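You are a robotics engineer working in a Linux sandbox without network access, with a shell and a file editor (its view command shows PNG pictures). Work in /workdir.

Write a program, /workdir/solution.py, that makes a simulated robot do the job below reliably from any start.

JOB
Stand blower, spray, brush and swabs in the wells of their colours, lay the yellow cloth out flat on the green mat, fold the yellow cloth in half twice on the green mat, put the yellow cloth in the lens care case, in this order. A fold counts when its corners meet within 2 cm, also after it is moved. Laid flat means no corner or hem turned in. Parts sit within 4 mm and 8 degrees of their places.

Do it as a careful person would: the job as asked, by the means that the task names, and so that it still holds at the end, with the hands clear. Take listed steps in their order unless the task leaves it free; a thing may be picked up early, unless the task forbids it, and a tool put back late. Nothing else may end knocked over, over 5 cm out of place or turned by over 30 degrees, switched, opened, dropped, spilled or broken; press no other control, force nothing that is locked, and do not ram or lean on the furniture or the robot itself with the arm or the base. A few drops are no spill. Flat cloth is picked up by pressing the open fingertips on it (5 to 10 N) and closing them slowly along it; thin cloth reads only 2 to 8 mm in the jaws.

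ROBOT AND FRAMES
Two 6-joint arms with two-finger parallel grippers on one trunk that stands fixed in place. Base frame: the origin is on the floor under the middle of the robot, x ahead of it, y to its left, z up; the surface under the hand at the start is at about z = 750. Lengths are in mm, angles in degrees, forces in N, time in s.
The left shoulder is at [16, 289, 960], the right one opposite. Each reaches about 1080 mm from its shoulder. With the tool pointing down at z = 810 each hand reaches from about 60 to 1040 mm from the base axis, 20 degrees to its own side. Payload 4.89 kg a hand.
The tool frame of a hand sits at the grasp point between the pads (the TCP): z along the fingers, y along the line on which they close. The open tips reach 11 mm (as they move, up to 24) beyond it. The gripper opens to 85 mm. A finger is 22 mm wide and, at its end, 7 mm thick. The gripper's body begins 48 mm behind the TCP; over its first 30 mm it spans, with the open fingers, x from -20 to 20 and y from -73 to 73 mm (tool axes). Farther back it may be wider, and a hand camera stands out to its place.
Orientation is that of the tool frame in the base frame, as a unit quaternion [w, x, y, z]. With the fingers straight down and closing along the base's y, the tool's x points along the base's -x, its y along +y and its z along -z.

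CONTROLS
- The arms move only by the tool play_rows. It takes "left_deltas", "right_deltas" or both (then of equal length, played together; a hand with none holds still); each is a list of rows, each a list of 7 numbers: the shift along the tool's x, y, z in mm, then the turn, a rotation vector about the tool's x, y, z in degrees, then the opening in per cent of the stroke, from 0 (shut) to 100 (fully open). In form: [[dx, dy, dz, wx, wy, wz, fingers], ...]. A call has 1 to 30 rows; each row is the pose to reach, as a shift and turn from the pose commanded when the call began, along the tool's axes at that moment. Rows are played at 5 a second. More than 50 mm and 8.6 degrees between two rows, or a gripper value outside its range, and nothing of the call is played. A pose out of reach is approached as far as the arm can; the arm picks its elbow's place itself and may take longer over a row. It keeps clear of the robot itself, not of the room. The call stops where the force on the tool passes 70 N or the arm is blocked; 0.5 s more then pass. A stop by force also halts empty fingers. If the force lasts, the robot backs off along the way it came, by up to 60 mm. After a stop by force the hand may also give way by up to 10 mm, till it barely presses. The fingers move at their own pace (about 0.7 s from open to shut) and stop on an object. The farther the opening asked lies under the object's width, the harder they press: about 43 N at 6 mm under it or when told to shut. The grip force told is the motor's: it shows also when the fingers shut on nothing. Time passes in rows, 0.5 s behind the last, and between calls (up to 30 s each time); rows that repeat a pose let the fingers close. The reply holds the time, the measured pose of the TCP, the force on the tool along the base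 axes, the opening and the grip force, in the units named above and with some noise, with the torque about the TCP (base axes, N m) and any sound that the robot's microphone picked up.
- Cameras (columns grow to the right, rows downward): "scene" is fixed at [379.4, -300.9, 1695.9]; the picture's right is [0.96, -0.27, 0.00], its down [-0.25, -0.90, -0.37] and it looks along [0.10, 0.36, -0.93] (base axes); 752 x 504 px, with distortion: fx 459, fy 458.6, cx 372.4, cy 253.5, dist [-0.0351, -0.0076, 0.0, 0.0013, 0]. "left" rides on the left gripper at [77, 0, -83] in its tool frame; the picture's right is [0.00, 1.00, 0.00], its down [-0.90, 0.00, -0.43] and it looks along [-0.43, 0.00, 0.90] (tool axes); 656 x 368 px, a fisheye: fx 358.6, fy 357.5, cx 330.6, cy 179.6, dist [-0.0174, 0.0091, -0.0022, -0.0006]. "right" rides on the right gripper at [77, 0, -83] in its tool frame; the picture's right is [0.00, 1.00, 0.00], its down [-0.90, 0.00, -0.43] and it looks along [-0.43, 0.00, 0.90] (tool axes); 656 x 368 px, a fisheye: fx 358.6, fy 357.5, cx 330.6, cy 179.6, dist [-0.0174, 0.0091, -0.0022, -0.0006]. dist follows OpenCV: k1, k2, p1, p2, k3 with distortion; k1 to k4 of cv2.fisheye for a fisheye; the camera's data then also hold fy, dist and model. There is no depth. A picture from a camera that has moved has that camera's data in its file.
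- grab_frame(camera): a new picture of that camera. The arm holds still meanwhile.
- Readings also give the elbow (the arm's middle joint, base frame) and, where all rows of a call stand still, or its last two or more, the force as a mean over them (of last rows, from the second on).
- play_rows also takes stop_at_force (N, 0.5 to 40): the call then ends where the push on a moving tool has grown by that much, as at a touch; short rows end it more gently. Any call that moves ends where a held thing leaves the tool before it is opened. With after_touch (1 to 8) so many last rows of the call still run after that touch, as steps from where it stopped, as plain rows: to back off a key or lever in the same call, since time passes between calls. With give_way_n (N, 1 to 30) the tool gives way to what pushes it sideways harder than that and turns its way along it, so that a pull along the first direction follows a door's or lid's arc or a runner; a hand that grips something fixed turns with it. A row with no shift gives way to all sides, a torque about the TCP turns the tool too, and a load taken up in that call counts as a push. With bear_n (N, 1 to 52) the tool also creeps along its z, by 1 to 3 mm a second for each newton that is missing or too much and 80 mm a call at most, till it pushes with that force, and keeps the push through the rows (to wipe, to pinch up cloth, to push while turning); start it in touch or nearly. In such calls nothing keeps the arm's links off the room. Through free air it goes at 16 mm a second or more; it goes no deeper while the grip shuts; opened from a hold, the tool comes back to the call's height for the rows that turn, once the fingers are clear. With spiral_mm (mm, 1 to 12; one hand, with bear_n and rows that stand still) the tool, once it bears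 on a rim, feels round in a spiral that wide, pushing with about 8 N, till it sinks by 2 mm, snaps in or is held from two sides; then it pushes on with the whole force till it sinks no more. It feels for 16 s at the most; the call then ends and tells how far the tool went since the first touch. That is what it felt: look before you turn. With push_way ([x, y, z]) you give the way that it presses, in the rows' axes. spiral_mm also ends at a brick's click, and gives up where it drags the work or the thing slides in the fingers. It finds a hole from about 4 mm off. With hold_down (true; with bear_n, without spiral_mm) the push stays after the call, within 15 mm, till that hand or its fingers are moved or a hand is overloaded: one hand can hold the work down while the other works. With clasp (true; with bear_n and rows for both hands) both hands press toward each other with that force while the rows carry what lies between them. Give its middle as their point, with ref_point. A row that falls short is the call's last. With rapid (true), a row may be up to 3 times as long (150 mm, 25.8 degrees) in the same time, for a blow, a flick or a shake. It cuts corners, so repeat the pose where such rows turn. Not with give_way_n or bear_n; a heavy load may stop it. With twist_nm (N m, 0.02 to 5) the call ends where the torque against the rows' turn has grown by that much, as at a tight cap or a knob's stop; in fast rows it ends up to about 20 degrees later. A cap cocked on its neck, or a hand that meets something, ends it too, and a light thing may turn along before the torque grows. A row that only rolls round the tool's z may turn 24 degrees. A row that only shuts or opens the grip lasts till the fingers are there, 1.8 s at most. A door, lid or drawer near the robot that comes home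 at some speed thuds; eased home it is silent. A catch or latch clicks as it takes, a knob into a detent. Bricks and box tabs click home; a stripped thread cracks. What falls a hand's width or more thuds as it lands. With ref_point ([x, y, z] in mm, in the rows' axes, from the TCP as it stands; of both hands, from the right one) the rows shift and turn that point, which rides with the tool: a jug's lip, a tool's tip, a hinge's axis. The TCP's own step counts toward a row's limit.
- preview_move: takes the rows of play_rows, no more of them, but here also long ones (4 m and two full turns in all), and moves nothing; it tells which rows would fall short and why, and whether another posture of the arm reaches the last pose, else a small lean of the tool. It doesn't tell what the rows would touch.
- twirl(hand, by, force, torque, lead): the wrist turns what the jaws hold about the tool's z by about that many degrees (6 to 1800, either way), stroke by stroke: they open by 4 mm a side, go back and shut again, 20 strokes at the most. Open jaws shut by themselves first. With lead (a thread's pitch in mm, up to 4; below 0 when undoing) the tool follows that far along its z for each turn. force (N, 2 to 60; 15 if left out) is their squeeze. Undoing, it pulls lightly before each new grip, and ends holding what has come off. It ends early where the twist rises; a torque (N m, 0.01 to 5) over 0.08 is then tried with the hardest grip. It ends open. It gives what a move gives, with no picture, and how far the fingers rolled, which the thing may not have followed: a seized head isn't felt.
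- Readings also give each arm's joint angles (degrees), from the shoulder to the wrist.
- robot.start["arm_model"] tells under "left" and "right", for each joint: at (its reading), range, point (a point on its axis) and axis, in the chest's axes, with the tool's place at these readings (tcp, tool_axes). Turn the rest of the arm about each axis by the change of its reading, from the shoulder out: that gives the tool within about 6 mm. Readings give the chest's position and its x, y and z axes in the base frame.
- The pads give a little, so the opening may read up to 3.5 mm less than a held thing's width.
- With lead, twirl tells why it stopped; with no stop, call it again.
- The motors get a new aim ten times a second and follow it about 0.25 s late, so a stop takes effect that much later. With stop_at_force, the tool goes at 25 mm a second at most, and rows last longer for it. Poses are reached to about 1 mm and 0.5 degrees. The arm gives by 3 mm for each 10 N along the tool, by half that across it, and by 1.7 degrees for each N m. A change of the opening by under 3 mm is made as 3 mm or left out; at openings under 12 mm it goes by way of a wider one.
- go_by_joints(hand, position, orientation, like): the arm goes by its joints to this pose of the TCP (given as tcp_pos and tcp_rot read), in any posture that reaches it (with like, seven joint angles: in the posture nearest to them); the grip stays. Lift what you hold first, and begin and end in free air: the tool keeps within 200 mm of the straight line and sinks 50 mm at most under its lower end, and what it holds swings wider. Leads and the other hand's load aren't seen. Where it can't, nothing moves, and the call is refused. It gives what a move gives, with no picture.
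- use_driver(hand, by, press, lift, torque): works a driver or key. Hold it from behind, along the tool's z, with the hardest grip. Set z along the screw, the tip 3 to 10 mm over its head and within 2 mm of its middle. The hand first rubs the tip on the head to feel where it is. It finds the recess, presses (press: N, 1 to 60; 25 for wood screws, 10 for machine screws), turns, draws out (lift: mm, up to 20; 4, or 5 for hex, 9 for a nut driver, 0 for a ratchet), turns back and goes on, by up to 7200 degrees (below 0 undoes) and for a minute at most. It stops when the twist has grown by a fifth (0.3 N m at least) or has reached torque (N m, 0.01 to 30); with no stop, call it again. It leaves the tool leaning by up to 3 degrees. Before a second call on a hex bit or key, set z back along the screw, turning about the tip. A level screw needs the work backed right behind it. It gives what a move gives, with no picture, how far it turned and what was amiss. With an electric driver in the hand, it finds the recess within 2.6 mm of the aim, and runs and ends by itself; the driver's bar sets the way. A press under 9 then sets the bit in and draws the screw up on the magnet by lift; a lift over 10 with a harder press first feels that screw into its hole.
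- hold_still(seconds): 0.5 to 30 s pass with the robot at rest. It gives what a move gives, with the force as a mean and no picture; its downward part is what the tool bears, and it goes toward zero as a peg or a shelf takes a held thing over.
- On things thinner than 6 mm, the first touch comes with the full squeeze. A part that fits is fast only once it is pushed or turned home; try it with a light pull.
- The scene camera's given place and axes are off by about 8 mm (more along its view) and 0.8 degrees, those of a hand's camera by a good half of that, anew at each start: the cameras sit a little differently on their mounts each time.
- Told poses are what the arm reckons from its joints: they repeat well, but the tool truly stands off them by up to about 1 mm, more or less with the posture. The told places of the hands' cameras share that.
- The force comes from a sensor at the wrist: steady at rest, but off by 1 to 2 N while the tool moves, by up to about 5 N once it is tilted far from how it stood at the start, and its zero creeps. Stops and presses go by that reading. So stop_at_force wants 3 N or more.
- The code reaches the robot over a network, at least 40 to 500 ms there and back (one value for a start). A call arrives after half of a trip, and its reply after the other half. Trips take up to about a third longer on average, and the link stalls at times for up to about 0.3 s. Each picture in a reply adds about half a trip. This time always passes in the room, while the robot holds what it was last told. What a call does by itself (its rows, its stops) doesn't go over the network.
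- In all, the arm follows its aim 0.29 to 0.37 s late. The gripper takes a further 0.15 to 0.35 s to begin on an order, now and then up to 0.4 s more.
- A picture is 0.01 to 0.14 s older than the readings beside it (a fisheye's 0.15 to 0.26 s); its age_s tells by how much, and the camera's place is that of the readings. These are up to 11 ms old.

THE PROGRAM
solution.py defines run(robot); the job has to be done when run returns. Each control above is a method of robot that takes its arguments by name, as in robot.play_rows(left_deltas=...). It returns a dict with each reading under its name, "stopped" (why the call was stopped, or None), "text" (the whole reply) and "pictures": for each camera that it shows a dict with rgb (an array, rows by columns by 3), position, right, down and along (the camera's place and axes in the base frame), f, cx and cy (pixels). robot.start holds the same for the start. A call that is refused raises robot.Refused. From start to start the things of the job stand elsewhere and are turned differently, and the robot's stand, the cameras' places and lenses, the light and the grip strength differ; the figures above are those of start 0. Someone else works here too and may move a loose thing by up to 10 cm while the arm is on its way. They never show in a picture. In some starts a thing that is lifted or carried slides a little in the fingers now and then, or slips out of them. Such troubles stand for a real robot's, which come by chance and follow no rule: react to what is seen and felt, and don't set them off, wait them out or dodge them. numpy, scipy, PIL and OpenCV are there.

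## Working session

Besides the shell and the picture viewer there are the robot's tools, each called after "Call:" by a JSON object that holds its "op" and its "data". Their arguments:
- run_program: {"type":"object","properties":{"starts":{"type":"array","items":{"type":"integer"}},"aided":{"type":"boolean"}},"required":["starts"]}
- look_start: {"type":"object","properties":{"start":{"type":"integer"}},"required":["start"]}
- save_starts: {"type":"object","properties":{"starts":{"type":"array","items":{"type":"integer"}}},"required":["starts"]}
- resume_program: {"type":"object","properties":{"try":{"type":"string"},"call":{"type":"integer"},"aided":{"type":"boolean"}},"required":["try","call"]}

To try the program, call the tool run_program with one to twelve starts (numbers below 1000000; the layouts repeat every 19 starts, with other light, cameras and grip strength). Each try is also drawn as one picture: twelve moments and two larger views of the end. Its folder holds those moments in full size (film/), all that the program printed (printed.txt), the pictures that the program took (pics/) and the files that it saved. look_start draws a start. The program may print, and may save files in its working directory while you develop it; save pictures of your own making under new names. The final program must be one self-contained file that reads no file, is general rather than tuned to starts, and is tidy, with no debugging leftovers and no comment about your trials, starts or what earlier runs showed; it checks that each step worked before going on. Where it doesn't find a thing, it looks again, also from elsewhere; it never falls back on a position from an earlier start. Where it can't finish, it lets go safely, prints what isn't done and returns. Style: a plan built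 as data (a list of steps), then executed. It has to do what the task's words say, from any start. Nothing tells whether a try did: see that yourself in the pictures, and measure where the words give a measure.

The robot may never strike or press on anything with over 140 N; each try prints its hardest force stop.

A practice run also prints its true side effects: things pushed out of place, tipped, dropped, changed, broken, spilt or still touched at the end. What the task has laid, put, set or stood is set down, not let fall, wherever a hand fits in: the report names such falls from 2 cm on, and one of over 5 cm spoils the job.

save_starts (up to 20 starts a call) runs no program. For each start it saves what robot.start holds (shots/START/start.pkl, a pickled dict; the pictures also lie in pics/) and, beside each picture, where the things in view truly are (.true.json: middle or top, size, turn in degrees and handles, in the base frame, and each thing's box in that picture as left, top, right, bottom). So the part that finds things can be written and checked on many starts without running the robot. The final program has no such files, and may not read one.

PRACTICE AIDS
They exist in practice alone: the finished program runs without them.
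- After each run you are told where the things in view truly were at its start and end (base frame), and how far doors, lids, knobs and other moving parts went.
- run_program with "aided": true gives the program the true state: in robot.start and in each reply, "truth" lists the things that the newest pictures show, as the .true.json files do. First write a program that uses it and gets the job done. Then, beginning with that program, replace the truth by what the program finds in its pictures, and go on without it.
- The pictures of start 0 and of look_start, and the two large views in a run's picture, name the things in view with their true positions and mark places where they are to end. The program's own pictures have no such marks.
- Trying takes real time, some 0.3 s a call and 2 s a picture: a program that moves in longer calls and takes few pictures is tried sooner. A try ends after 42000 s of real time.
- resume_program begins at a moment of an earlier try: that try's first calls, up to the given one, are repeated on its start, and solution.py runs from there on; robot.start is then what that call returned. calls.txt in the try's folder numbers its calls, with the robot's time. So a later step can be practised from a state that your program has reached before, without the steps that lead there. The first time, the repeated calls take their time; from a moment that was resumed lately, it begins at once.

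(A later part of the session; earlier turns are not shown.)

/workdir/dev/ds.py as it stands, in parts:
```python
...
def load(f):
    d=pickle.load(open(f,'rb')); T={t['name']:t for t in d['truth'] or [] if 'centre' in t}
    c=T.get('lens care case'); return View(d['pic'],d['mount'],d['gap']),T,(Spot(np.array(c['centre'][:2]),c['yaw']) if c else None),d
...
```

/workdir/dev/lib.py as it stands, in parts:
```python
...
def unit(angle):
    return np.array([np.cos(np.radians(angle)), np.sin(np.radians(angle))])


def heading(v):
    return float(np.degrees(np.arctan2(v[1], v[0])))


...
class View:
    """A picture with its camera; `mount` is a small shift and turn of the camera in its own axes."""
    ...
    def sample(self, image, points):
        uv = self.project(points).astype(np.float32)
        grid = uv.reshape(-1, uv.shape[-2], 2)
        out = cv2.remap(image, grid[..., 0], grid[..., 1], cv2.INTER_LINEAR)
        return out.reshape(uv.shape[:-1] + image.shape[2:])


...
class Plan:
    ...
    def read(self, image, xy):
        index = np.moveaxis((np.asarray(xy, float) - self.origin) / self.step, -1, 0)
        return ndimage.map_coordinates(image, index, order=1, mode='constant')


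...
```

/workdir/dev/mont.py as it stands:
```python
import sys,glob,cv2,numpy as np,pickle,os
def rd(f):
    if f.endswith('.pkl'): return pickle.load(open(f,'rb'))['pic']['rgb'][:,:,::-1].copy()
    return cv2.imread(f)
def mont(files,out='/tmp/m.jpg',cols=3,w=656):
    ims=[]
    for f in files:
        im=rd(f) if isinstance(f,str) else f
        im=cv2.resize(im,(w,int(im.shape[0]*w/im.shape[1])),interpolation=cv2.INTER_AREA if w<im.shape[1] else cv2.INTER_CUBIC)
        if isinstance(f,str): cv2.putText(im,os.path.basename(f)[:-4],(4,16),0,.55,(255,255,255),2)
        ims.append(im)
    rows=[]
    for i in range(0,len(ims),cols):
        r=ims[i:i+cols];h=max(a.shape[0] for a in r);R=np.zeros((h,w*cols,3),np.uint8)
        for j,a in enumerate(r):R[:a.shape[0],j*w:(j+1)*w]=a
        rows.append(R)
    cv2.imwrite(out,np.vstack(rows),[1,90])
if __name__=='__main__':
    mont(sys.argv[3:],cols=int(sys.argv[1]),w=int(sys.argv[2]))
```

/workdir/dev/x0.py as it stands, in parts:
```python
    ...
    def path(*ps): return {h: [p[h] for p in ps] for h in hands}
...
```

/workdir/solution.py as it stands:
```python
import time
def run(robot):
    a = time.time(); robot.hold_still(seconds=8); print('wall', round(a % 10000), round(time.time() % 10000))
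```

```bash
cd /workdir; for r in 026 027; do echo == $r; sed -n '/^def run/,$p' runs/${r}_start178/solution.py | tail -n +1 | awk '/dev hooks/{f=1} f' | sed -n '/^def lens\|^def hold\|^def expose/,$p' | head -60 | cut -c1-260; grep -h "TRUE\|PINCH\|LIFT" runs/${r}_start178/log.txt | cut -c1-220; done; grep -h "TRUE fold2" runs/038_start{195,196,200,190,191,201}/log.txt runs/036_start178/log.txt | cut -c1-200
```

```text
== 026
def lens(oc): return np.sort(norm(oc - np.roll(oc, -1, 0))).round()
def expose_drag(b, hem, across, grip):
    rig = b.rig; more = 11 * unit(V['lean'])[0]
    touch_down(rig, {'right': grip._replace(pos=at(hem + across * (V['drag_in'] + more), 0))}, V['drag_force'])
    rig.go('right', rig.changed('right', pos=rig.aim['right'].pos + at(across * V['pull'], 0)), step=3, hold=1, bear_n=V['drag_force']); spy(rig, 'right'); ct('dragged')
    rig.go('right', rig.changed('right', 14), hold=1); spy(rig, 'right')
def expose_pinch(b, hem, across, grip):
    rig = b.rig; more = 11 * unit(V['lean'])[0]
    pinch(rig, {'right': grip._replace(pos=at(hem + across * (V['drag_in'] + more), 0))})
    rig.go('right', rig.changed('right', -8, pos=rig.aim['right'].pos + at(across * V['pull'], 0)), step=5, hold=1); spy(rig, 'right'); ct('shifted')
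    rig.go('right', rig.changed('right', gap=30.), hold=2); rig.go('right', backed(rig.aim['right'], 25), hold=1); spy(rig, 'right'); ct('let go')
def press(rig, grips, force):
    touches = {hand: standing(grip, grip.pos, MAT_Z) for hand, grip in grips.items()}
    rig.move({hand: [backed(pose, 18), backed(pose, 6)] for hand, pose in touches.items()}, step=15, hold=1)
    rig.move({hand: [rig.aim[hand]] for hand in grips}, hold=5, bear_n=force)
def fold2(b):
    rig = b.rig; more = 11 * unit(V['lean'])[0]
    fold, hem = crease_ends(b.cloth); across = unit(heading(fold - hem)); note('ENDS', fold, hem)
    grips = facing(fold - across * (V['fold_in'] + more), hem + across * (V['hem_in'] + more), V['gap'], V['lean'])
    rig.move({h: rig.over(h, backed(standing(g, g.pos, MAT_Z), 70), CLEAR_Z) for h, g in grips.items()})
    V['expose'](b, hem, across, grips['right'])
    press(rig, grips, 7); spy(rig, 'right'); spy(rig, 'left'); ct('pressed')
    shut_on_cloth(rig, HANDS, 7); rig.settle(*HANDS); spy(rig, 'right'); spy(rig, 'left'); sides = lens(ct('pinched')); note('SIDES', sides)
    if sides[3] > 228: return False
    rig.move({h: [rig.changed(h, 45)] for h in HANDS}, step=15, hold=2); spy(rig, 'right'); spy(rig, 'left'); sides = lens(ct('lifted')); note('SIDES', sides)
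    if sides[3] - sides[2] > 30: return False
    packet = drape(b, 0, b.on_mat(-25, HOME_Y), 8); note('GAPS fold2', gaps(ct('fold2')), packet.size); save_state(b, 'packet')
    return is_packet(packet)
def run(robot):
    b = load_state(Spy(robot), '/workdir/runs/025_start178/state_strip0.pkl')
    V.update(tol=30, bias=0, lean=25, gap=40., fold_in=4, hem_in=4, drag_in=6, pull=20, drag_force=3, expose=expose_drag)
    try:
        if fold2(b): pack(b)
    except Exception: note(traceback.format_exc()); print('exception')
[6 231.3|1481] TRUE dragged [[565, -129, 761], [565, -127, 757], [422, 73, 759], [426, 70, 759]] open 0.52 top 763.0 sides [4.0, 246.0, 5.0, 243.0]
[12 236.3|1537] TRUE pressed [[565, -129, 761], [565, -127, 757], [422, 73, 759], [426, 69, 759]] open 0.52 top 763.0 sides [4.0, 246.0, 6.0, 242.0]
[14 245.6|1685] PINCH [3.6, 2.0] [2.6, 2.0]
[17 246.7|1706] TRUE pinched [[556, -114, 760], [572, -122, 755], [437, 78, 762], [440, 61, 758]] open 0.48 top 786.0 sides [19.0, 241.0, 18.0, 210.0]
== 027
def lens(oc): return np.sort(norm(oc - np.roll(oc, -1, 0))).round()
def expose_drag(b, hem, across, grip):
    rig = b.rig; more = 11 * unit(V['lean'])[0]
    touch_down(rig, {'right': grip._replace(pos=at(hem + across * (V['drag_in'] + more), 0))}, V['drag_force'])
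    rig.go('right', rig.changed('right', pos=rig.aim['right'].pos + at(across * V['pull'], 0)), step=3, hold=1, bear_n=V['drag_force']); spy(rig, 'right'); ct('dragged')
    rig.go('right', rig.changed('right', 14), hold=1); spy(rig, 'right')
def expose_pinch(b, hem, across, grip):
    rig = b.rig; more = 11 * unit(V['lean'])[0]
    pinch(rig, {'right': grip._replace(pos=at(hem + across * (V['drag_in'] + more), 0))})
    rig.go('right', rig.changed('right', -8, pos=rig.aim['right'].pos + at(across * V['pull'], 0)), step=5, hold=1); spy(rig, 'right'); ct('shifted')
    rig.go('right', rig.changed('right', gap=30.), hold=2); rig.go('right', backed(rig.aim['right'], 25), hold=1); spy(rig, 'right'); ct('let go')
def press(rig, grips, force):
    touches = {hand: standing(grip, grip.pos, MAT_Z) for hand, grip in grips.items()}
    rig.move({hand: [backed(pose, 18), backed(pose, 6)] for hand, pose in touches.items()}, step=15, hold=1)
    rig.move({hand: [rig.aim[hand]] for hand in grips}, hold=5, bear_n=force)
def fold2(b):
    rig = b.rig; more = 11 * unit(V['lean'])[0]
    fold, hem = crease_ends(b.cloth); across = unit(heading(fold - hem)); note('ENDS', fold, hem)
    grips = facing(fold - across * (V['fold_in'] + more), hem + across * (V['hem_in'] + more), V['gap'], V['lean'])
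    rig.move({h: rig.over(h, backed(standing(g, g.pos, MAT_Z), 70), CLEAR_Z) for h, g in grips.items()})
    V['expose'](b, hem, across, grips['right'])
    press(rig, grips, 7); spy(rig, 'right'); spy(rig, 'left'); ct('pressed')
    shut_on_cloth(rig, HANDS, 7); rig.settle(*HANDS); spy(rig, 'right'); spy(rig, 'left'); sides = lens(ct('pinched')); note('SIDES', sides)
    if sides[3] > 228: return False
    rig.move({h: [rig.changed(h, 45)] for h in HANDS}, step=15, hold=2); spy(rig, 'right'); spy(rig, 'left'); sides = lens(ct('lifted')); note('SIDES', sides)
    if sides[3] - sides[2] > 30: return False
    packet = drape(b, 0, b.on_mat(-25, HOME_Y), 8); note('GAPS fold2', gaps(ct('fold2')), packet.size); save_state(b, 'packet')
    return is_packet(packet)
def run(robot):
    b = load_state(Spy(robot), '/workdir/runs/025_start178/state_strip0.pkl')
    V.update(tol=30, bias=0, lean=25, gap=40., fold_in=4, hem_in=4, drag_in=6, pull=20, drag_force=7, expose=expose_drag)
    try:
        if fold2(b): pack(b)
    except Exception: note(traceback.format_exc()); print('exception')
[6 231.3|50] TRUE dragged [[562, -124, 758], [563, -123, 755], [427, 68, 754], [432, 65, 756]] open 0.48 top 769.0 sides [3.0, 234.0, 6.0, 229.0]
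[12 236.4|94] TRUE pressed [[563, -125, 759], [563, -124, 755], [427, 68, 755], [430, 68, 756]] open 0.49 top 770.0 sides [4.0, 235.0, 3.0, 234.0]
[14 245.6|169] PINCH [6.3, 0.0] [0.3, 0.0]
[17 246.7|184] TRUE pinched [[574, -118, 760], [572, -119, 757], [428, 71, 754], [432, 72, 756]] open 0.48 top 769.0 sides [4.0, 238.0, 5.0, 237.0]
[346 787.7|5168] TRUE fold2 [[557, -12, 758], [558, -7, 757], [565, -12, 753], [561, -12, 769]] open 0.27 top 769.0 sides [5.0, 9.0, 16.0, 12.0]
[213 511.3|2671] TRUE fold2 [[605, -62, 757], [620, -56, 753], [612, -61, 754], [606, -65, 756]] open 0.27 top 774.0 sides [17.0, 9.0, 7.0, 3.0]
[219 472.8|2827] TRUE fold2 [[558, -61, 760], [573, -60, 755], [564, -59, 755], [556, -59, 759]] open 0.26 top 772.0 sides [16.0, 9.0, 9.0, 3.0]
[180 399.9|2364] TRUE fold2 [[475, -22, 758], [498, -17, 753], [465, -18, 756], [459, -19, 758]] open 0.27 top 785.0 sides [24.0, 33.0, 6.0, 16.0]
[207 503.7|3012] TRUE fold2 [[458, -65, 764], [473, -70, 763], [482, -80, 753], [462, -70, 760]] open 0.28 top 777.0 sides [16.0, 17.0, 23.0, 8.0]
[254 592.9|3253] TRUE fold2 [[471, -28, 761], [485, -14, 770], [483, -25, 755], [472, -26, 759]] open 0.27 top 772.0 sides [22.0, 19.0, 12.0, 3.0]
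[29 274.3|697] TRUE fold2 [[468, -63, 753], [458, -54, 753], [455, -60, 760], [454, -57, 761]] open 0.27 top 770.0 sides [13.0, 10.0, 3.0, 17.0]
```

```bash
cd /workdir; cat > /tmp/q3.py <<'E'
import re,glob,sys,pickle,cv2,numpy as np
sys.path.insert(0,'dev')
from mont import mont
ims=[]
for s,c in ((195,317),(196,185),(200,191),(190,152),(191,178),(193,263),(199,220),(201,225),(206,218),(192,200),(192,327),(195,194),(204,191),(208,176)):
    d=pickle.load(open(f'runs/038_start{s}/v{c+3:03d}_right.pkl','rb')); im=d['pic']['rgb'][120:330,170:490,::-1].astype(float)
    im=np.clip(im*200/np.percentile(im[...,2],90),0,255).astype(np.uint8)
    im=cv2.resize(im,None,fx=2,fy=2,interpolation=cv2.INTER_CUBIC); cv2.putText(im,f'{s} {c}',(4,20),0,.7,(255,255,255),2); ims.append(im)
mont(ims,cols=3,w=640)
E
python3 /tmp/q3.py
```

```text
(no output)
```

View /tmp/m.jpg

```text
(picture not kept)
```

```bash
cd /workdir; sed -i 's/\[120:330,170:490,::-1\]/[60:160,120:540,::-1]/; s/cols=3,w=640/cols=2,w=840/' /tmp/q3.py; python3 /tmp/q3.py
```

```text
(no output)
```

View /tmp/m.jpg

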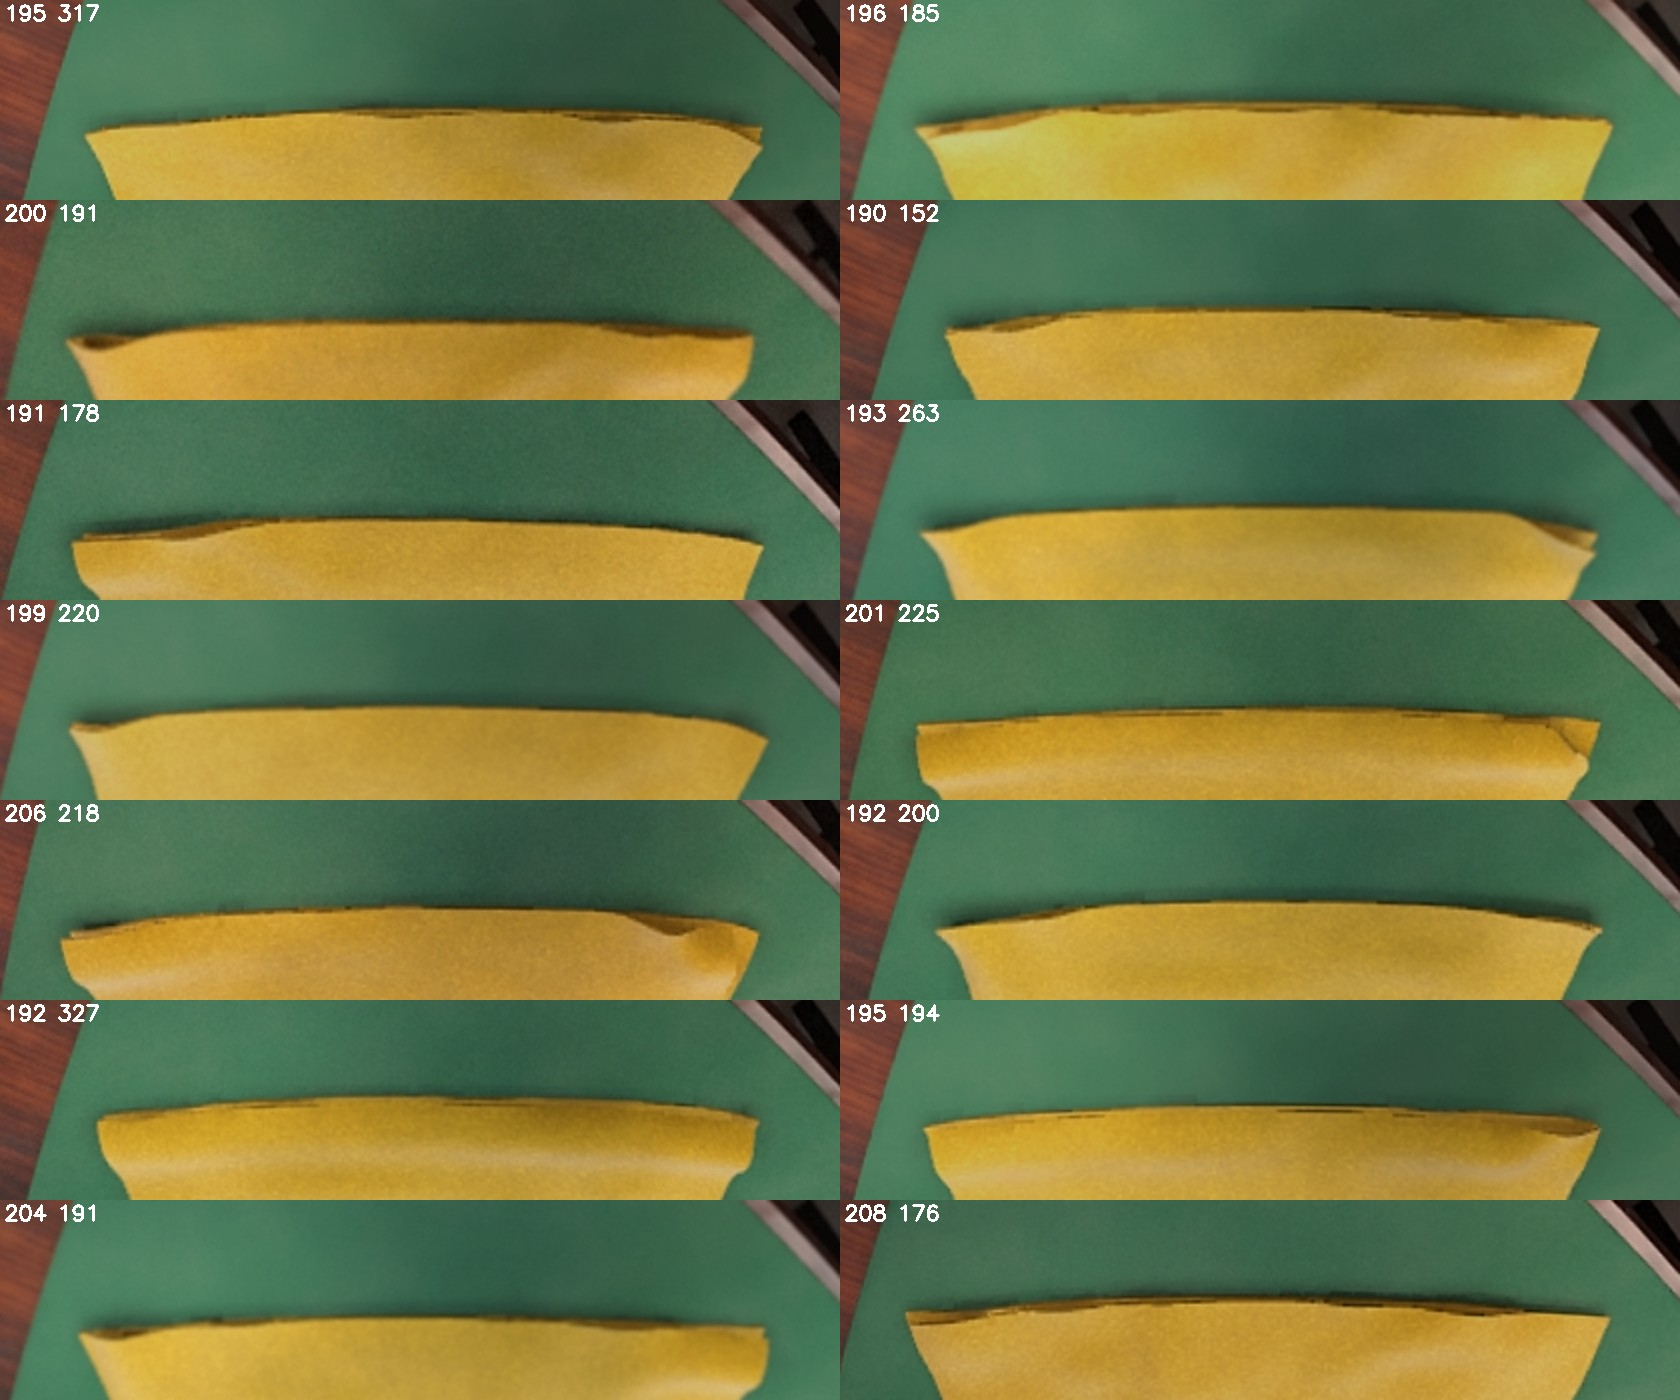

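```bash
cd /workdir; sed -n 1,219p dev/src/10_camera.py | grep -n "def \|class " ; sed -n '/^class View/,/^class Plan/p' dev/src/10_camera.py; sed -n '/^class Plan/,/^def /p' dev/src/10_camera.py; sed -n '/^def yellow_patch/,/^def is_flat/p' dev/src/20_vision.py; sed -n '/^def is_flat/,/^def /p' dev/src/20_vision.py; cat dev/cm.py
```

```text
22:class Trouble(Exception):
28:def unit(angle):
32:def heading(v):
36:def turned(points, angle):
41:def wrap(angle, near=0.0, period=360.0):
45:def norm(v):
49:def at(xy, z):
53:def box_corners(middle, size, angle=0.0):
58:def box_distance(points, middle, size, angle=0.0):
66:class View:
69:    def __init__(self, picture, mount=None, gap=85.0):
84:    def pose(self, mount):
88:    def project(self, points):
106:    def rays(self, pixels):
114:    def on_level(self, pixels, z):
117:    def sample(self, image, points):
124:def hit_level(eye, rays, z):
133:class Plan:
136:    def __init__(self, view, middle, half, z, step=1.0):
145:    def place(self, pixels):
148:    def read(self, image, xy):
153:def peak(scores):
164:def common_marks(first, second, middle, search):
195:def fit_mounts(shots, middle):
207:        def gaps(x):
class View:
    """A picture with its camera; `mount` is a small shift and turn of the camera in its own axes."""

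    def __init__(self, picture, mount=None, gap=85.0):
        self.picture = picture
        self.rgb = np.ascontiguousarray(picture['rgb'])
        self.fisheye = picture.get('model') == 'fisheye'
        self.dist = np.array(picture.get('dist', np.zeros(5)), float)
        self.focal = np.array([picture['f'], picture.get('fy', picture['f'])])
        self.middle = np.array([picture['cx'], picture['cy']])
        self.told_axes = np.stack([picture[k] for k in ('right', 'down', 'along')], axis=1)
        self.eye, self.axes = self.pose(np.zeros(6) if mount is None else mount)
        self.clear = np.ones(self.rgb.shape[:2], np.uint8)
        if self.fisheye:
            finger = FINGER_SHUT + (FINGER_OPEN - FINGER_SHUT) * gap / 85
            for side in (1, -1):
                cv2.fillPoly(self.clear, [np.int32(finger * [side, 1] + self.middle)], 0)

    def pose(self, mount):
        turn = Rot.from_rotvec(mount[3:], degrees=True).as_matrix()
        return self.picture['position'] + self.told_axes @ mount[:3], self.told_axes @ turn

    def project(self, points):
        x, y, z = np.moveaxis((np.asarray(points, float) - self.eye) @ self.axes, -1, 0)
        k = self.dist
        if self.fisheye:
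            r = np.maximum(np.hypot(x, y), 1e-9)
            t = np.arctan2(r, z)
            gain = t * np.polyval([k[3], k[2], k[1], k[0], 1], t * t) / r
            u, v = x * gain, y * gain
            valid = t < 1.35
        else:
            a, b = x / np.maximum(z, 1), y / np.maximum(z, 1)
            r2 = a * a + b * b
            gain = np.polyval([k[4], k[1], k[0], 1], r2)
            u = a * gain + 2 * k[2] * a * b + k[3] * (r2 + 2 * a * a)
            v = b * gain + k[2] * (r2 + 2 * b * b) + 2 * k[3] * a * b
            valid = r2 < 1.6
        return np.where(valid[..., None], np.stack([u, v], -1) * self.focal + self.middle, -1000.0)

    def rays(self, pixels):
        """Unit rays through pixels, in the camera's own axes."""
        matrix = np.array([[self.focal[0], 0, self.middle[0]], [0, self.focal[1], self.middle[1]], [0, 0, 1]])
        undo = cv2.fisheye.undistortPoints if self.fisheye else cv2.undistortPoints
        flat = undo(np.asarray(pixels, float).reshape(-1, 1, 2), matrix, self.dist).reshape(-1, 2)
        rays = np.column_stack([flat, np.ones(len(flat))])
        return rays / norm(rays)[:, None]

    def on_level(self, pixels, z):
        return hit_level(self.eye, self.rays(pixels) @ self.axes.T, z)

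    def sample(self, image, points):
        uv = self.project(points).astype(np.float32)
        grid = uv.reshape(-1, uv.shape[-2], 2)
        out = cv2.remap(image, grid[..., 0], grid[..., 1], cv2.INTER_LINEAR)
        return out.reshape(uv.shape[:-1] + image.shape[2:])


def hit_level(eye, rays, z):
    return eye[:2] + rays[:, :2] * ((z - eye[2]) / np.minimum(rays[:, 2], -1e-3))[:, None]


# A finger's outline in a hand camera's picture, in pixels from the middle.
FINGER_OPEN = np.array([[325, 200], [275, 115], [200, 110], [150, 42], [105, 42], [90, 95], [115, 200]])
FINGER_SHUT = np.array([[290, 200], [130, 90], [60, 80], [38, 14], [-4, 14], [-4, 95], [-4, 200]])


class Plan:
class Plan:
    """A view redrawn from above on the level z: rows run along x, columns along y."""

    def __init__(self, view, middle, half, z, step=1.0):
        self.view, self.z, self.step = view, z, step
        self.origin = np.asarray(middle, float)[:2] - half
        count = int(2 * half / step) + 1
        self.xy = self.origin + step * np.stack(np.mgrid[:count, :count], -1)
        uv = view.project(np.dstack([self.xy, np.full((count, count), z)])).astype(np.float32)
        self.rgb = cv2.remap(view.rgb, uv[..., 0], uv[..., 1], cv2.INTER_LINEAR)
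        self.seen = cv2.remap(view.clear * 255, uv[..., 0], uv[..., 1], cv2.INTER_LINEAR) > 250

    def place(self, pixels):
        return self.origin + self.step * np.asarray(pixels, float)[..., ::-1]

    def read(self, image, xy):
        index = np.moveaxis((np.asarray(xy, float) - self.origin) / self.step, -1, 0)
        return ndimage.map_coordinates(image, index, order=1, mode='constant')


def peak(scores):
def yellow_patch(plan):
    yellow = ndimage.binary_opening(is_colour(cv2.GaussianBlur(plan.rgb, (0, 0), 0.8), 'yellow'), np.ones((3, 3)))
    return ndimage.binary_fill_holes(largest_patch(yellow & plan.seen))


def outline_of(plan, patch):
    contours, _ = cv2.findContours(patch.astype(np.uint8), cv2.RETR_EXTERNAL, cv2.CHAIN_APPROX_NONE)
    points = ndimage.gaussian_filter1d(plan.place(contours[0][:, 0]), 1.5, axis=0, mode='wrap')
    points = points if area_of(points) > 0 else points[::-1]
    points = np.vstack([points, points[:1]])
    along = np.concatenate([[0], np.cumsum(norm(np.diff(points, axis=0)))])
    return np.column_stack([np.interp(np.arange(0, along[-1], SPACING), along, c) for c in points.T])


def corners_of(outline, rises):
    """The pointed places of an outline."""
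    before, after = outline - np.roll(outline, 9, axis=0), np.roll(outline, -9, axis=0) - outline
    turns = np.degrees(np.arctan2(cross(before, after), (before * after).sum(axis=1)))
    rises = ndimage.uniform_filter1d(rises, 31, mode='wrap')
    corners = []
    for index in np.flatnonzero((turns > 35) & (turns == ndimage.maximum_filter1d(turns, 15, mode='wrap'))):
        one, two = (line_through(outline.take(index + way * np.arange(2, 17), axis=0, mode='wrap')) for way in (1, -1))
        angle = wrap(heading(two[1]) - heading(one[1]), 180)
        if 20 < angle < 150:
            tip = meeting(one, two)
            tip = tip if norm(tip - outline[index]) < 5 else outline[index]
            corners.append(Corner(tip, heading(one[1]) + angle / 2, angle, rises[index], index))
    return corners


def find_cloth(views, near, level=MAT_Z, whole=True, half=300):
    """The cloth as far as the views agree on it; with `whole`, None unless each shows all of it."""
    plans = [Plan(view, near, half, level + 2) for view in views]
    patches = [yellow_patch(plan) for plan in plans]
    if whole and any((patch & ~ndimage.binary_erosion(plan.seen, iterations=3)).any() for plan, patch in zip(plans, patches)):
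        return None
    common = largest_patch(np.all(patches, axis=0))
    if common.sum() < 3000:
        return None
    outline = outline_of(plans[0], common)
    rises = plans[0].read(ndimage.distance_transform_edt(np.any(patches, axis=0)), outline) - 1
    middle, size, angle = cv2.minAreaRect(outline.astype(np.float32))
    size = size[::-1] if abs(wrap(angle, 0, 180)) > 45 else size
    return Cloth(outline, corners_of(outline, rises), common.sum(), np.array(middle), np.array(size), wrap(angle, 0, 90))


def corner_near(cloth, xy, within):
    corners = [c for c in (cloth.corners if cloth else []) if norm(c.tip - xy) < within]
    return min(corners, key=lambda c: norm(c.tip - xy), default=None)


def is_flat(cloth, allowance):
def is_flat(cloth, allowance):
    """Four square corners, a full side apart, round the full area: no corner or hem is turned in."""
    tips = np.array([c.tip for c in cloth.corners if abs(c.angle - 90) < 13 + allowance]).reshape(-1, 2)
    return (len(tips) == 4 and np.abs(norm(tips - np.roll(tips, 1, axis=0)) - CLOTH_SIDE).max() < 7 + allowance
            and cloth.area > CLOTH_SIDE * (CLOTH_SIDE - 4 - allowance))
# cm.py COLS files...: top views (x up, y left) with true corners and found corners
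import sys; sys.path.insert(0,'/workdir')
from lib import *
def tile(f,half=190,step=1.0,z=754):
    d=pickle.load(open(f,'rb')); v=View(d['pic'],d['mount'],d['gap'])
    t=[x for x in (d['truth'] or []) if x['name']=='yellow cloth']
    if t: c=np.array(t[0]['centre'][:2])
    else:
        p=Plan(v,[600,0],500,z,4.0); c=p.xy[largest_patch(is_colour(p.rgb,'yellow'))].mean(0)
    p=Plan(v,c,half,z,step); im=np.ascontiguousarray(p.rgb[::-1,::-1]); n=len(im)-1
    px=lambda q:(int(n-(q[1]-p.origin[1])/step),int(n-(q[0]-p.origin[0])/step))
    if t:
        for k,q in enumerate(t[0]['own_corners']):
            cv2.circle(im,px(q),3,(255,0,0),-1); cv2.putText(im,str(k),px(q),0,0.5,(255,255,255),1)
    o=find_cloth([v],c)
    if o is not None:
        for k in o.corners:
            if k.angle<125: cv2.line(im,px(k.tip),px(k.tip-unit(k.inward)*12),(0,0,255),2)
    cv2.putText(im,f.split('/')[-2][4:]+' '+f.split('/')[-1][:4]+(' %.2f'%t[0]['lies_open'] if t else ''),(4,16),0,0.5,(255,255,255),1)
    return im
def sheet(ims,cols):
    ims=ims+[ims[0]*0]*(-len(ims)%cols)
    cv2.imwrite('/tmp/m.jpg',np.vstack([np.hstack(ims[i:i+cols]) for i in range(0,len(ims),cols)])[...,::-1])
def seen_files(run,s,pat='outline'):
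    import re,glob
    out=[]
    for l in open(f'/workdir/runs/{run}_start{s}/log.txt'):
        if re.search(r'\] '+pat,l): out+=glob.glob(f'/workdir/runs/{run}_start{s}/v{int(l[1:].split()[0]):03d}_*.pkl')
    return out
if __name__=='__main__':
    cols=int(sys.argv[1]); fs=[]
    for a in sys.argv[2:]:
        if ':' in a:
            r,s,*k=a.split(':'); f=seen_files(r,s); fs+=f[int(k[0]):(int(k[1]) if len(k)>1 else None)] if k else f
        else: fs.append(a)
    sheet([tile(f) for f in fs],cols)
```

```bash
cd /workdir; cat > /tmp/q4.py <<'E'
import re,glob,sys,pickle,cv2,numpy as np
sys.path.insert(0,'dev')
from lib import *
ims=[]
for s,c in ((195,332),(196,200),(200,206),(190,167),(191,193),(193,278),(199,235),(201,240),(206,233),(192,224),(192,342),(195,209),(204,206),(208,191),(208,211)):
    L=open(f'runs/038_start{s}/log.txt').read().split('\n')
    e=[l for l in L if 'ENDS' in l and int(l[1:].split()[0])<c][-1]
    fold,hem=[np.array(x.split(),float) for x in re.findall(r'\[([-\d. ]+)\]',e.split('ENDS')[1])]
    ac=unit(heading(fold-hem)); al=np.array([-ac[1],ac[0]])
    d=pickle.load(open(f'runs/038_start{s}/v{c:03d}_right.pkl','rb')); v=View(d['pic'],d['mount'],d['gap'])
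    u,w=np.mgrid[-25:55:0.4,-125:125:0.4]
    P=np.dstack([hem+u[...,None]*ac+w[...,None]*al,np.full(u.shape,754.)])
    im=v.sample(v.rgb,P).astype(float); im=np.clip(im*200/np.percentile(im[...,0],95),0,255).astype(np.uint8)
    for uu,col in ((0,(255,255,255)),(6,(255,0,0)),(20,(0,0,255))):
        im[int((uu+25)/0.4),::6]=col
    cv2.putText(im,f'{s} {c}',(4,20),0,.7,(255,255,255),2); ims.append(im)
cv2.imwrite('/tmp/m.jpg',np.vstack([np.hstack(ims[i:i+3]) for i in range(0,15,3)])[...,::-1])
E
python3 /tmp/q4.py
```

```text
(no output)
```

View /tmp/m.jpg

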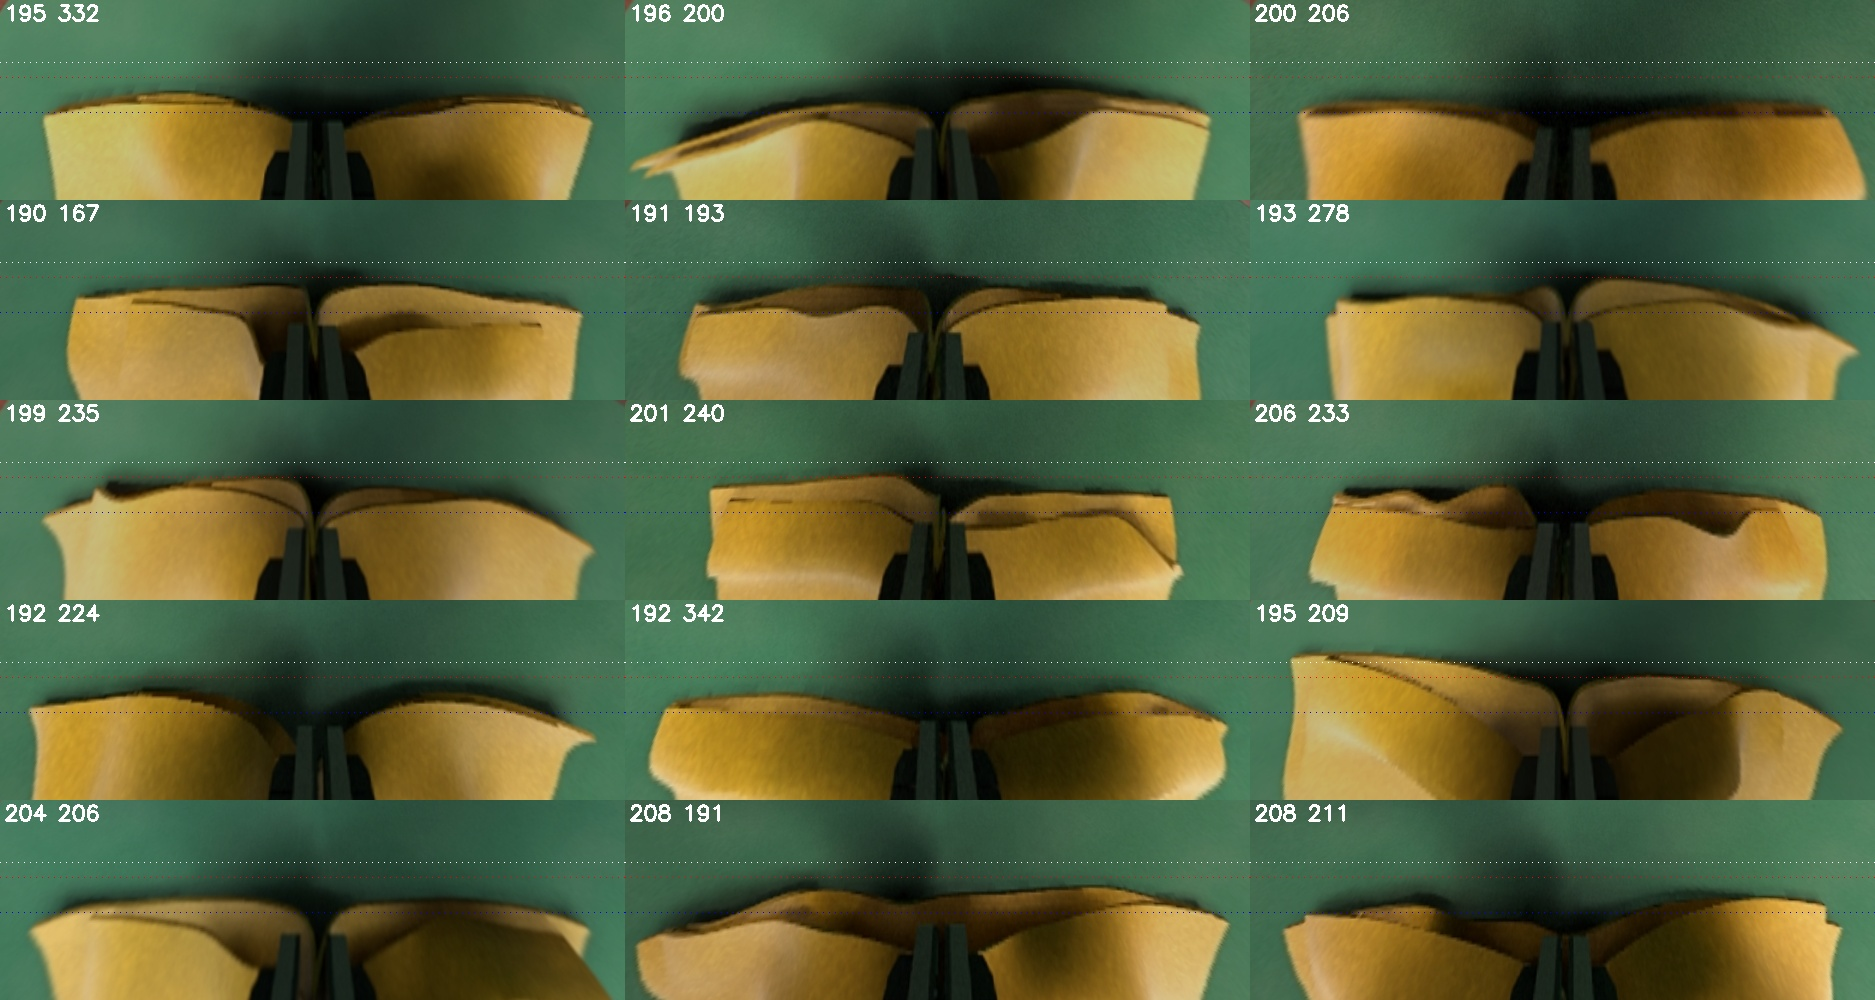

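```bash
cd /workdir; cat > /tmp/q5.py <<'E'
import re,glob,numpy as np,collections
R=collections.defaultdict(list)
for d in sorted(glob.glob('runs/038_start*')+glob.glob('runs/025_start*')):
    L=[l for l in open(d+'/log.txt').read().split('\n') if ' move ' in l or 'PINCH' in l]
    for i,l in enumerate(L):
        if 'PINCH' in l and i>3 and 'bear_n' in L[i-2] and 'bear_n' in L[i-3]:
            t=[float(x.split()[1].split('|')[0]) for x in L[i-3:i-1]]
            w=eval(re.findall(r'\[[\d., ]+\]',l.split('PINCH')[1])[1])
            R[len(w),t[1]-t[0]<4.5]+=[x>0.3 for x in w]
for k,v in sorted(R.items()): print(k,len(v),np.mean(v))
E
python3 /tmp/q5.py; grep -n "CLEAR_Z =\|def backed" -A2 dev/src/*.py; cat /tmp/mk27.py; sed -n '/^class Bench/,/^def obstacles/p' dev/src/40_items.py
```

```text
dev/src/40_items.py:5:CLEAR_Z = 905.0     # a hand's grasp point at this height passes over everything on the table
dev/src/40_items.py-6-ITEM_TRIES = 8
dev/src/40_items.py-7-
--
dev/src/40_items.py:175:def backed(pose, length):
dev/src/40_items.py-176-    """A pose drawn back along its fingers."""
dev/src/40_items.py-177-    return pose._replace(pos=pose.pos - rotation(pose).apply([0, 0, length]))
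import sys; sys.argv=['x','191']; sys.path.insert(0,'/workdir/dev')
from mock import *
import shutil
exec(open('/workdir/dev/e27.py').read(), lib.__dict__)
path='/workdir/runs/007_start64/state_room.pkl'
def bench(shapes):
    m=Mock(shapes,pickle.load(open(path,'rb'))['readings']); b=load_state(Spy(m),path); b.rig.mounts={}; return b,m
lib.locate_case=lambda bench,hand,view=None: bench.case
lib.find_case=lambda *a: None
lib.TWO_LAYERS=1.5
def stage(f,shapes,pushes=()):
    b,m=bench(shapes); pushes=list(pushes); di=lib.smooth
    def d(*a): di(*a); m.shapes=pushes.pop(0)
    lib.smooth=d
    if f is not lay_flat: see_cloth(b,shapes[0].mean(0))
    f(b); lib.smooth=di; print('done',f.__name__,round(DEV['t']),end='; '); shutil.copy('log.txt',f'log_{f.__name__}.txt'); return b
for roll,flip in ((0,3),(25,-3)):
    V.update(roll=roll,flip=flip,peer=True)
    stage(lay_flat,[rec('007_start64/v117'),rec('007_start49/v161'),box_corners([564,2],[232,246],2)],[[box_corners([545,2],[246,246],1)]])
    stage(fold_once,[box_corners([545,2],[246,246],1),box_corners([545,6],[128,246],35)])
    stage(fold_again,[box_corners([545,6],[128,246],35),box_corners([520,-4],[126,126],1)])
    b,m=bench([0]); tray=on_case(b.case,TRAY_MIDDLE)
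    b=stage(pack,[box_corners([520,-4],[126,126],1),box_corners(tray,[126,126],b.case.angle)])
b,m=bench([box_corners([545,2],[246,246],1)]); see_cloth(b,np.array([545,2.]))
dab(b,b.cloth,box_corner(b.cloth,1,1))
roll_aside(b,'left',ITEMS[2],Sight(np.array([600,100,763.]),np.array([1.,0,0])),90); print(finger_rooms(b,Pose(np.array([600,100,780.]),0,42.)))
class Bench:
    """The robot and what is known of the things before it."""

    def __init__(self, robot):
        self.rig = Rig(robot)
        self.mat = None
        self.case = None
        self.case_home = None
        self.loose = {}     # item name -> where it stands on the table
        self.stood = []     # the items in their wells
        self.heap = np.zeros((0, 2))
        self.cloth = None
        self.ridge = 0      # which hem of the cloth was held last: 1 the far one, -1 the near one
        self.own_corners = []   # where the corners of the folded cloth lie
        self.busy = None    # the hand that carries something

    def on_mat(self, x, y):
        return self.mat.middle + turned([x, y], self.mat.angle)

    def idle_gap(self, hand):
        return self.rig.aim[hand].gap if hand == self.busy else OPEN

    def rest_pose(self, hand):
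        return Pose(np.array([340.0, OUTWARD[hand] * 520, 1030.0]), 0.0, self.idle_gap(hand))

    def park(self, *hands):
        rig = self.rig
        away = [hand for hand in hands if norm(rig.aim[hand].pos - self.rest_pose(hand).pos) > 10]
        if away:
            rig.move({hand: rig.over(hand, self.rest_pose(hand), CLEAR_Z) for hand in away})

    def within_reach(self, hand, pose):
        """A pose, drawn toward the shoulder as far as needed."""
        for _ in range(40):
            if self.rig.reaches(hand, pose):
                break
            pose = pose._replace(pos=pose.pos + at(unit(heading(self.rig.shoulder[hand] - pose.pos)), 0) * 10)
        return pose

    def look(self, hand, pose):
        pose = pose._replace(gap=self.idle_gap(hand))
        self.rig.go(hand, *self.rig.over(hand, pose, CLEAR_Z), hold=2)
        return self.rig.view(hand)

    def look_at(self, hand, xy, height, yaw=0.0):
        """A view with a place in the middle of the part of the picture that the fingers leave free."""
        return self.look(hand, self.within_reach(hand, camera_over(xy, height, yaw, 0.3 * (height - TABLE_Z))))

    def overview(self):
        """Views of the whole work place, from the scene camera and from both hands."""
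        rig = self.rig
        self.park(*HANDS)
        views = [rig.view('scene')]
        for hand in HANDS:
            views.append(self.look_at(hand, self.on_mat(0, OUTWARD[hand] * 280), 1150))
        return views


def survey(bench):
    """Finds the mat, measures how the cameras sit, then finds the case, the items and the cloth."""
    rig = bench.rig
    start_views = [View(picture) for picture in rig.robot.start['pictures'].values()]
    bench.park(*HANDS)
    shots = [('scene', rig.picture('scene'))]
    ahead = np.array([600.0, 0.0])
    mat = find_mat([View(shots[0][1])], ahead, 500) or find_mat(start_views, ahead, 500)
    for hand in HANDS:
        if mat is None:
            mat = find_mat([bench.look_at(hand, ahead + [0, OUTWARD[hand] * 100], 1250)], ahead, 500)
            bench.park(hand)
    if mat is None:
        raise Trouble('the green mat is not in sight')
    bench.mat = mat
    for yaw, height, back in ((80, 1010, 90), (0, 1100, 130), (-80, 1050, 110)):
        rig.move({hand: [camera_over(bench.on_mat(-40, OUTWARD[hand] * 240), height, OUTWARD[hand] * yaw, back)]
                  for hand in HANDS}, hold=2)
        shots += [(hand, rig.picture(hand)) for hand in HANDS]
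    rig.mounts, misses = fit_mounts(shots, mat.middle)
    note('mounts', rig.mounts, len(misses), np.median(misses))
    views = [View(picture, rig.mounts[name]) for name, picture in shots]
    bench.mat = find_mat(views, mat.middle, 300) or mat
    bench.case = find_case(views[:1] + views[1::2], bench.on_mat(0, 250), 300)
    if bench.case is None:
        locate_case(bench, 'left')
    take_stock(bench, views[:1] + views[2::2], bench.on_mat(0, -280), 300)


def take_stock(bench, views, near, half):
    """Notes where the loose items and the cloth are."""
    for item in ITEMS:
        if item not in bench.stood:
            place = find_item(views, item, near, half, exclude=lambda xy: in_case(bench, xy))
            if place is not None:
                bench.loose[item.name] = place
    plan = Plan(views[0], near, half, TABLE_Z + 15, 10.0)
    bench.heap = plan.xy[largest_patch(is_colour(plan.rgb, 'yellow'))]


def in_case(bench, xy):
    return box_distance(xy, bench.case.middle, CASE_SIZE, bench.case.angle) < 8


def locate_case(bench, hand, view=None):
    """Finds the case again: in a given view, then from above, then from everywhere."""
    near = bench.case.middle if bench.case else bench.on_mat(0, 250)
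    case = view and find_case([view], near, 130)
    case = case or find_case([bench.look_at(hand, near, 1100)], near, 200)
    case = case or find_case(bench.overview(), bench.on_mat(0, 200), 450)
    if not case:
        raise Trouble('the lens care case is not in sight')
    bench.case = case
    return case


# ---------------------------------------------------------------- standing the items

def obstacles(bench, but=None):Traceback (most recent call last):
  File "/tmp/q5.py", line 8, in <module>
    w=eval(re.findall(r'\[[\d., ]+\]',l.split('PINCH')[1])[1])
           ~~~~~~~~~~~~~~~~~~~~~~~~~~~~~~~~~~~~~~~~~~~~~~~^^^
IndexError: list index out of range
```

```bash
cd /workdir; sed -i "s/w=eval(re.findall(r'\\\\\[\[\\\\d., \]+\\\\\]',l.split('PINCH')\[1\])\[1\])/w=eval(re.findall(r'\\\\[[-\\\\d., ]+\\\\]',l.split('PINCH')[1])[-1])/" /tmp/q5.py; grep -n "w=eval" /tmp/q5.py; python3 /tmp/q5.py; cat dev/mock.py | head -70
```

```text
8:            w=eval(re.findall(r'\[[-\d., ]+\]',l.split('PINCH')[1])[-1])
import sys, os; sys.path.insert(0,'/workdir'); sys.path.insert(0,'/workdir/dev')
os.makedirs('/tmp/mock_start%s'%(sys.argv[1] if len(sys.argv)>1 else 0),exist_ok=True); os.chdir('/tmp/mock_start%s'%(sys.argv[1] if len(sys.argv)>1 else 0))
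import lib; from lib import *
st=pickle.load(open('/workdir/shots/7/start.pkl','rb'))
CAM=np.array([[0,1,0],[-.9026,0,-.4305],[-.4305,0,.9026]]).T
class Mock:
    class Refused(Exception): pass
    def __init__(s,shapes,readings):
        s.start={**st,**readings}; s.r={k:v for k,v in s.start.items() if k!='pictures'}; s.shapes=shapes; s.t=0; s.held=False
    def pose(s,h):
        w,x,y,z=s.r[h+'_tcp_rot']; return np.array(s.r[h+'_tcp_pos'],float),Rot.from_quat([x,y,z,w])
    def play_rows(s,**k):
        stopped=None
        for h in HANDS:
            rows=k.get(h+'_deltas')
            if not rows: continue
            assert 1<=len(rows)<=30
            p,R=s.pose(h); last=(np.zeros(3),Rot.identity())
            if 'stop_at_force' in k: rows=rows[:max(len(rows)//5,1)]; stopped='touch'
            for r in rows:
                q=Rot.from_rotvec(r[3:6],degrees=True)
                assert norm(r[:3]-last[0])<=50 and np.degrees((last[1].inv()*q).magnitude())<=8.6,(r,last)
                last=(np.array(r[:3]),q)
            p=p+R.apply(last[0]); R=R*last[1]; g=rows[-1][6]*.85
            if 'bear_n' in k: p[2]=777
            if p[2]<772: print('LOW',h,p)
            if g==0: s.held=True
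            if g>0 and s.held and s.r[h+'_width']<3: s.held=False; s.shapes=s.shapes[1:] or s.shapes
            x,y,z,w=R.as_quat(); s.r.update({h+'_tcp_pos':p.tolist(),h+'_tcp_rot':[w,x,y,z],h+'_width':max(g,2.)})
        s.t+=len(k.get("left_deltas") or k["right_deltas"])*.2+.7
        return {**s.r,'stopped':stopped,'text':'','time_s':s.t}
    def grab_frame(s,camera):
        pic=dict(st['pictures'][camera])
        if camera!='scene':
            p,R=s.pose(camera); pic['position']=p+R.apply([77,0,-83]); A=R.as_matrix()@CAM
            pic['right'],pic['down'],pic['along']=A.T
        v=View(pic); H,W=v.rgb.shape[:2]; px=np.stack(np.meshgrid(np.arange(W),np.arange(H)),-1).reshape(-1,2)
        xy=v.on_level(px,754); im=np.zeros((H*W,3),np.uint8)+[110,50,35]
        im[box_distance(xy,[544,10],MAT_SIZE)<0]=[70,140,95]
        poly=s.shapes[0]
        if s.held and len(s.shapes)==3: poly=box_corners([545,55],[124,150],2)
        im=im.reshape(H,W,3).astype(np.uint8)
        if len(poly)==4: poly=np.concatenate([np.linspace(a,b,30) for a,b in zip(poly,np.roll(poly,-1,0))])
        uv=v.project(np.column_stack([poly,np.full(len(poly),754)])); uv=uv[uv[:,0]>-999]
        if len(uv): cv2.fillPoly(im,[np.int32(uv*16)],(230,185,50),shift=4)
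        pic['rgb']=im
        return {'pictures':{camera:pic},'time_s':s.t}
def rec(n):
    d=pickle.load(open(f'/workdir/runs/{n}_right.pkl','rb')); t=[x for x in d['truth'] if x['name']=='yellow cloth'][0]; m=[x for x in d['truth'] if x['name']=='green mat'][0]
    return find_cloth([View(d['pic'],d['mount'])],t['centre'][:2]).outline[::2]-m['top'][:2]+[544,10]
if __name__=='__main__':
    shapes=[rec('007_start64/v106'),rec('007_start64/v117'),rec('007_start49/v161'),rec('007_start73/v178'),rec('007_start64/v137')+[0,20],box_corners([545,5],[124,246],2),box_corners([545,66],[128,130],2),box_corners([550,290],[128,130],-19)]
    path='/workdir/runs/007_start64/state_room.pkl'
    b=load_state(Spy(Mock(shapes,pickle.load(open(path,'rb'))['readings'])),path); b.rig.mounts={}
    lib.locate_case=lambda bench,hand,view=None: bench.case
    for f in (lay_flat,fold_once,fold_again,pack): f(b); print('done',f.__name__,DEV['t'])
    hang_out(b,b.cloth,0); b.cloth=see_cloth(b,b.cloth.middle); give_up_hold(b); print(search_cloth(b))Traceback (most recent call last):
  File "/tmp/q5.py", line 8, in <module>
    w=eval(re.findall(r'\[[-\d., ]+\]',l.split('PINCH')[1])[-1])
  File "<string>", line 1
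    [567.8  82.3 778.4]
     ^^^^^^^^^^^
SyntaxError: invalid syntax. Perhaps you forgot a comma?
```

```bash
cd /workdir; sed -i "s/+glob.glob('runs\/025_start\*')//" /tmp/q5.py; python3 /tmp/q5.py
```

```text
(1, False) 36 1.0
(1, True) 14 0.9285714285714286
(2, False) 74 0.9864864864864865
(2, True) 40 1.0
```

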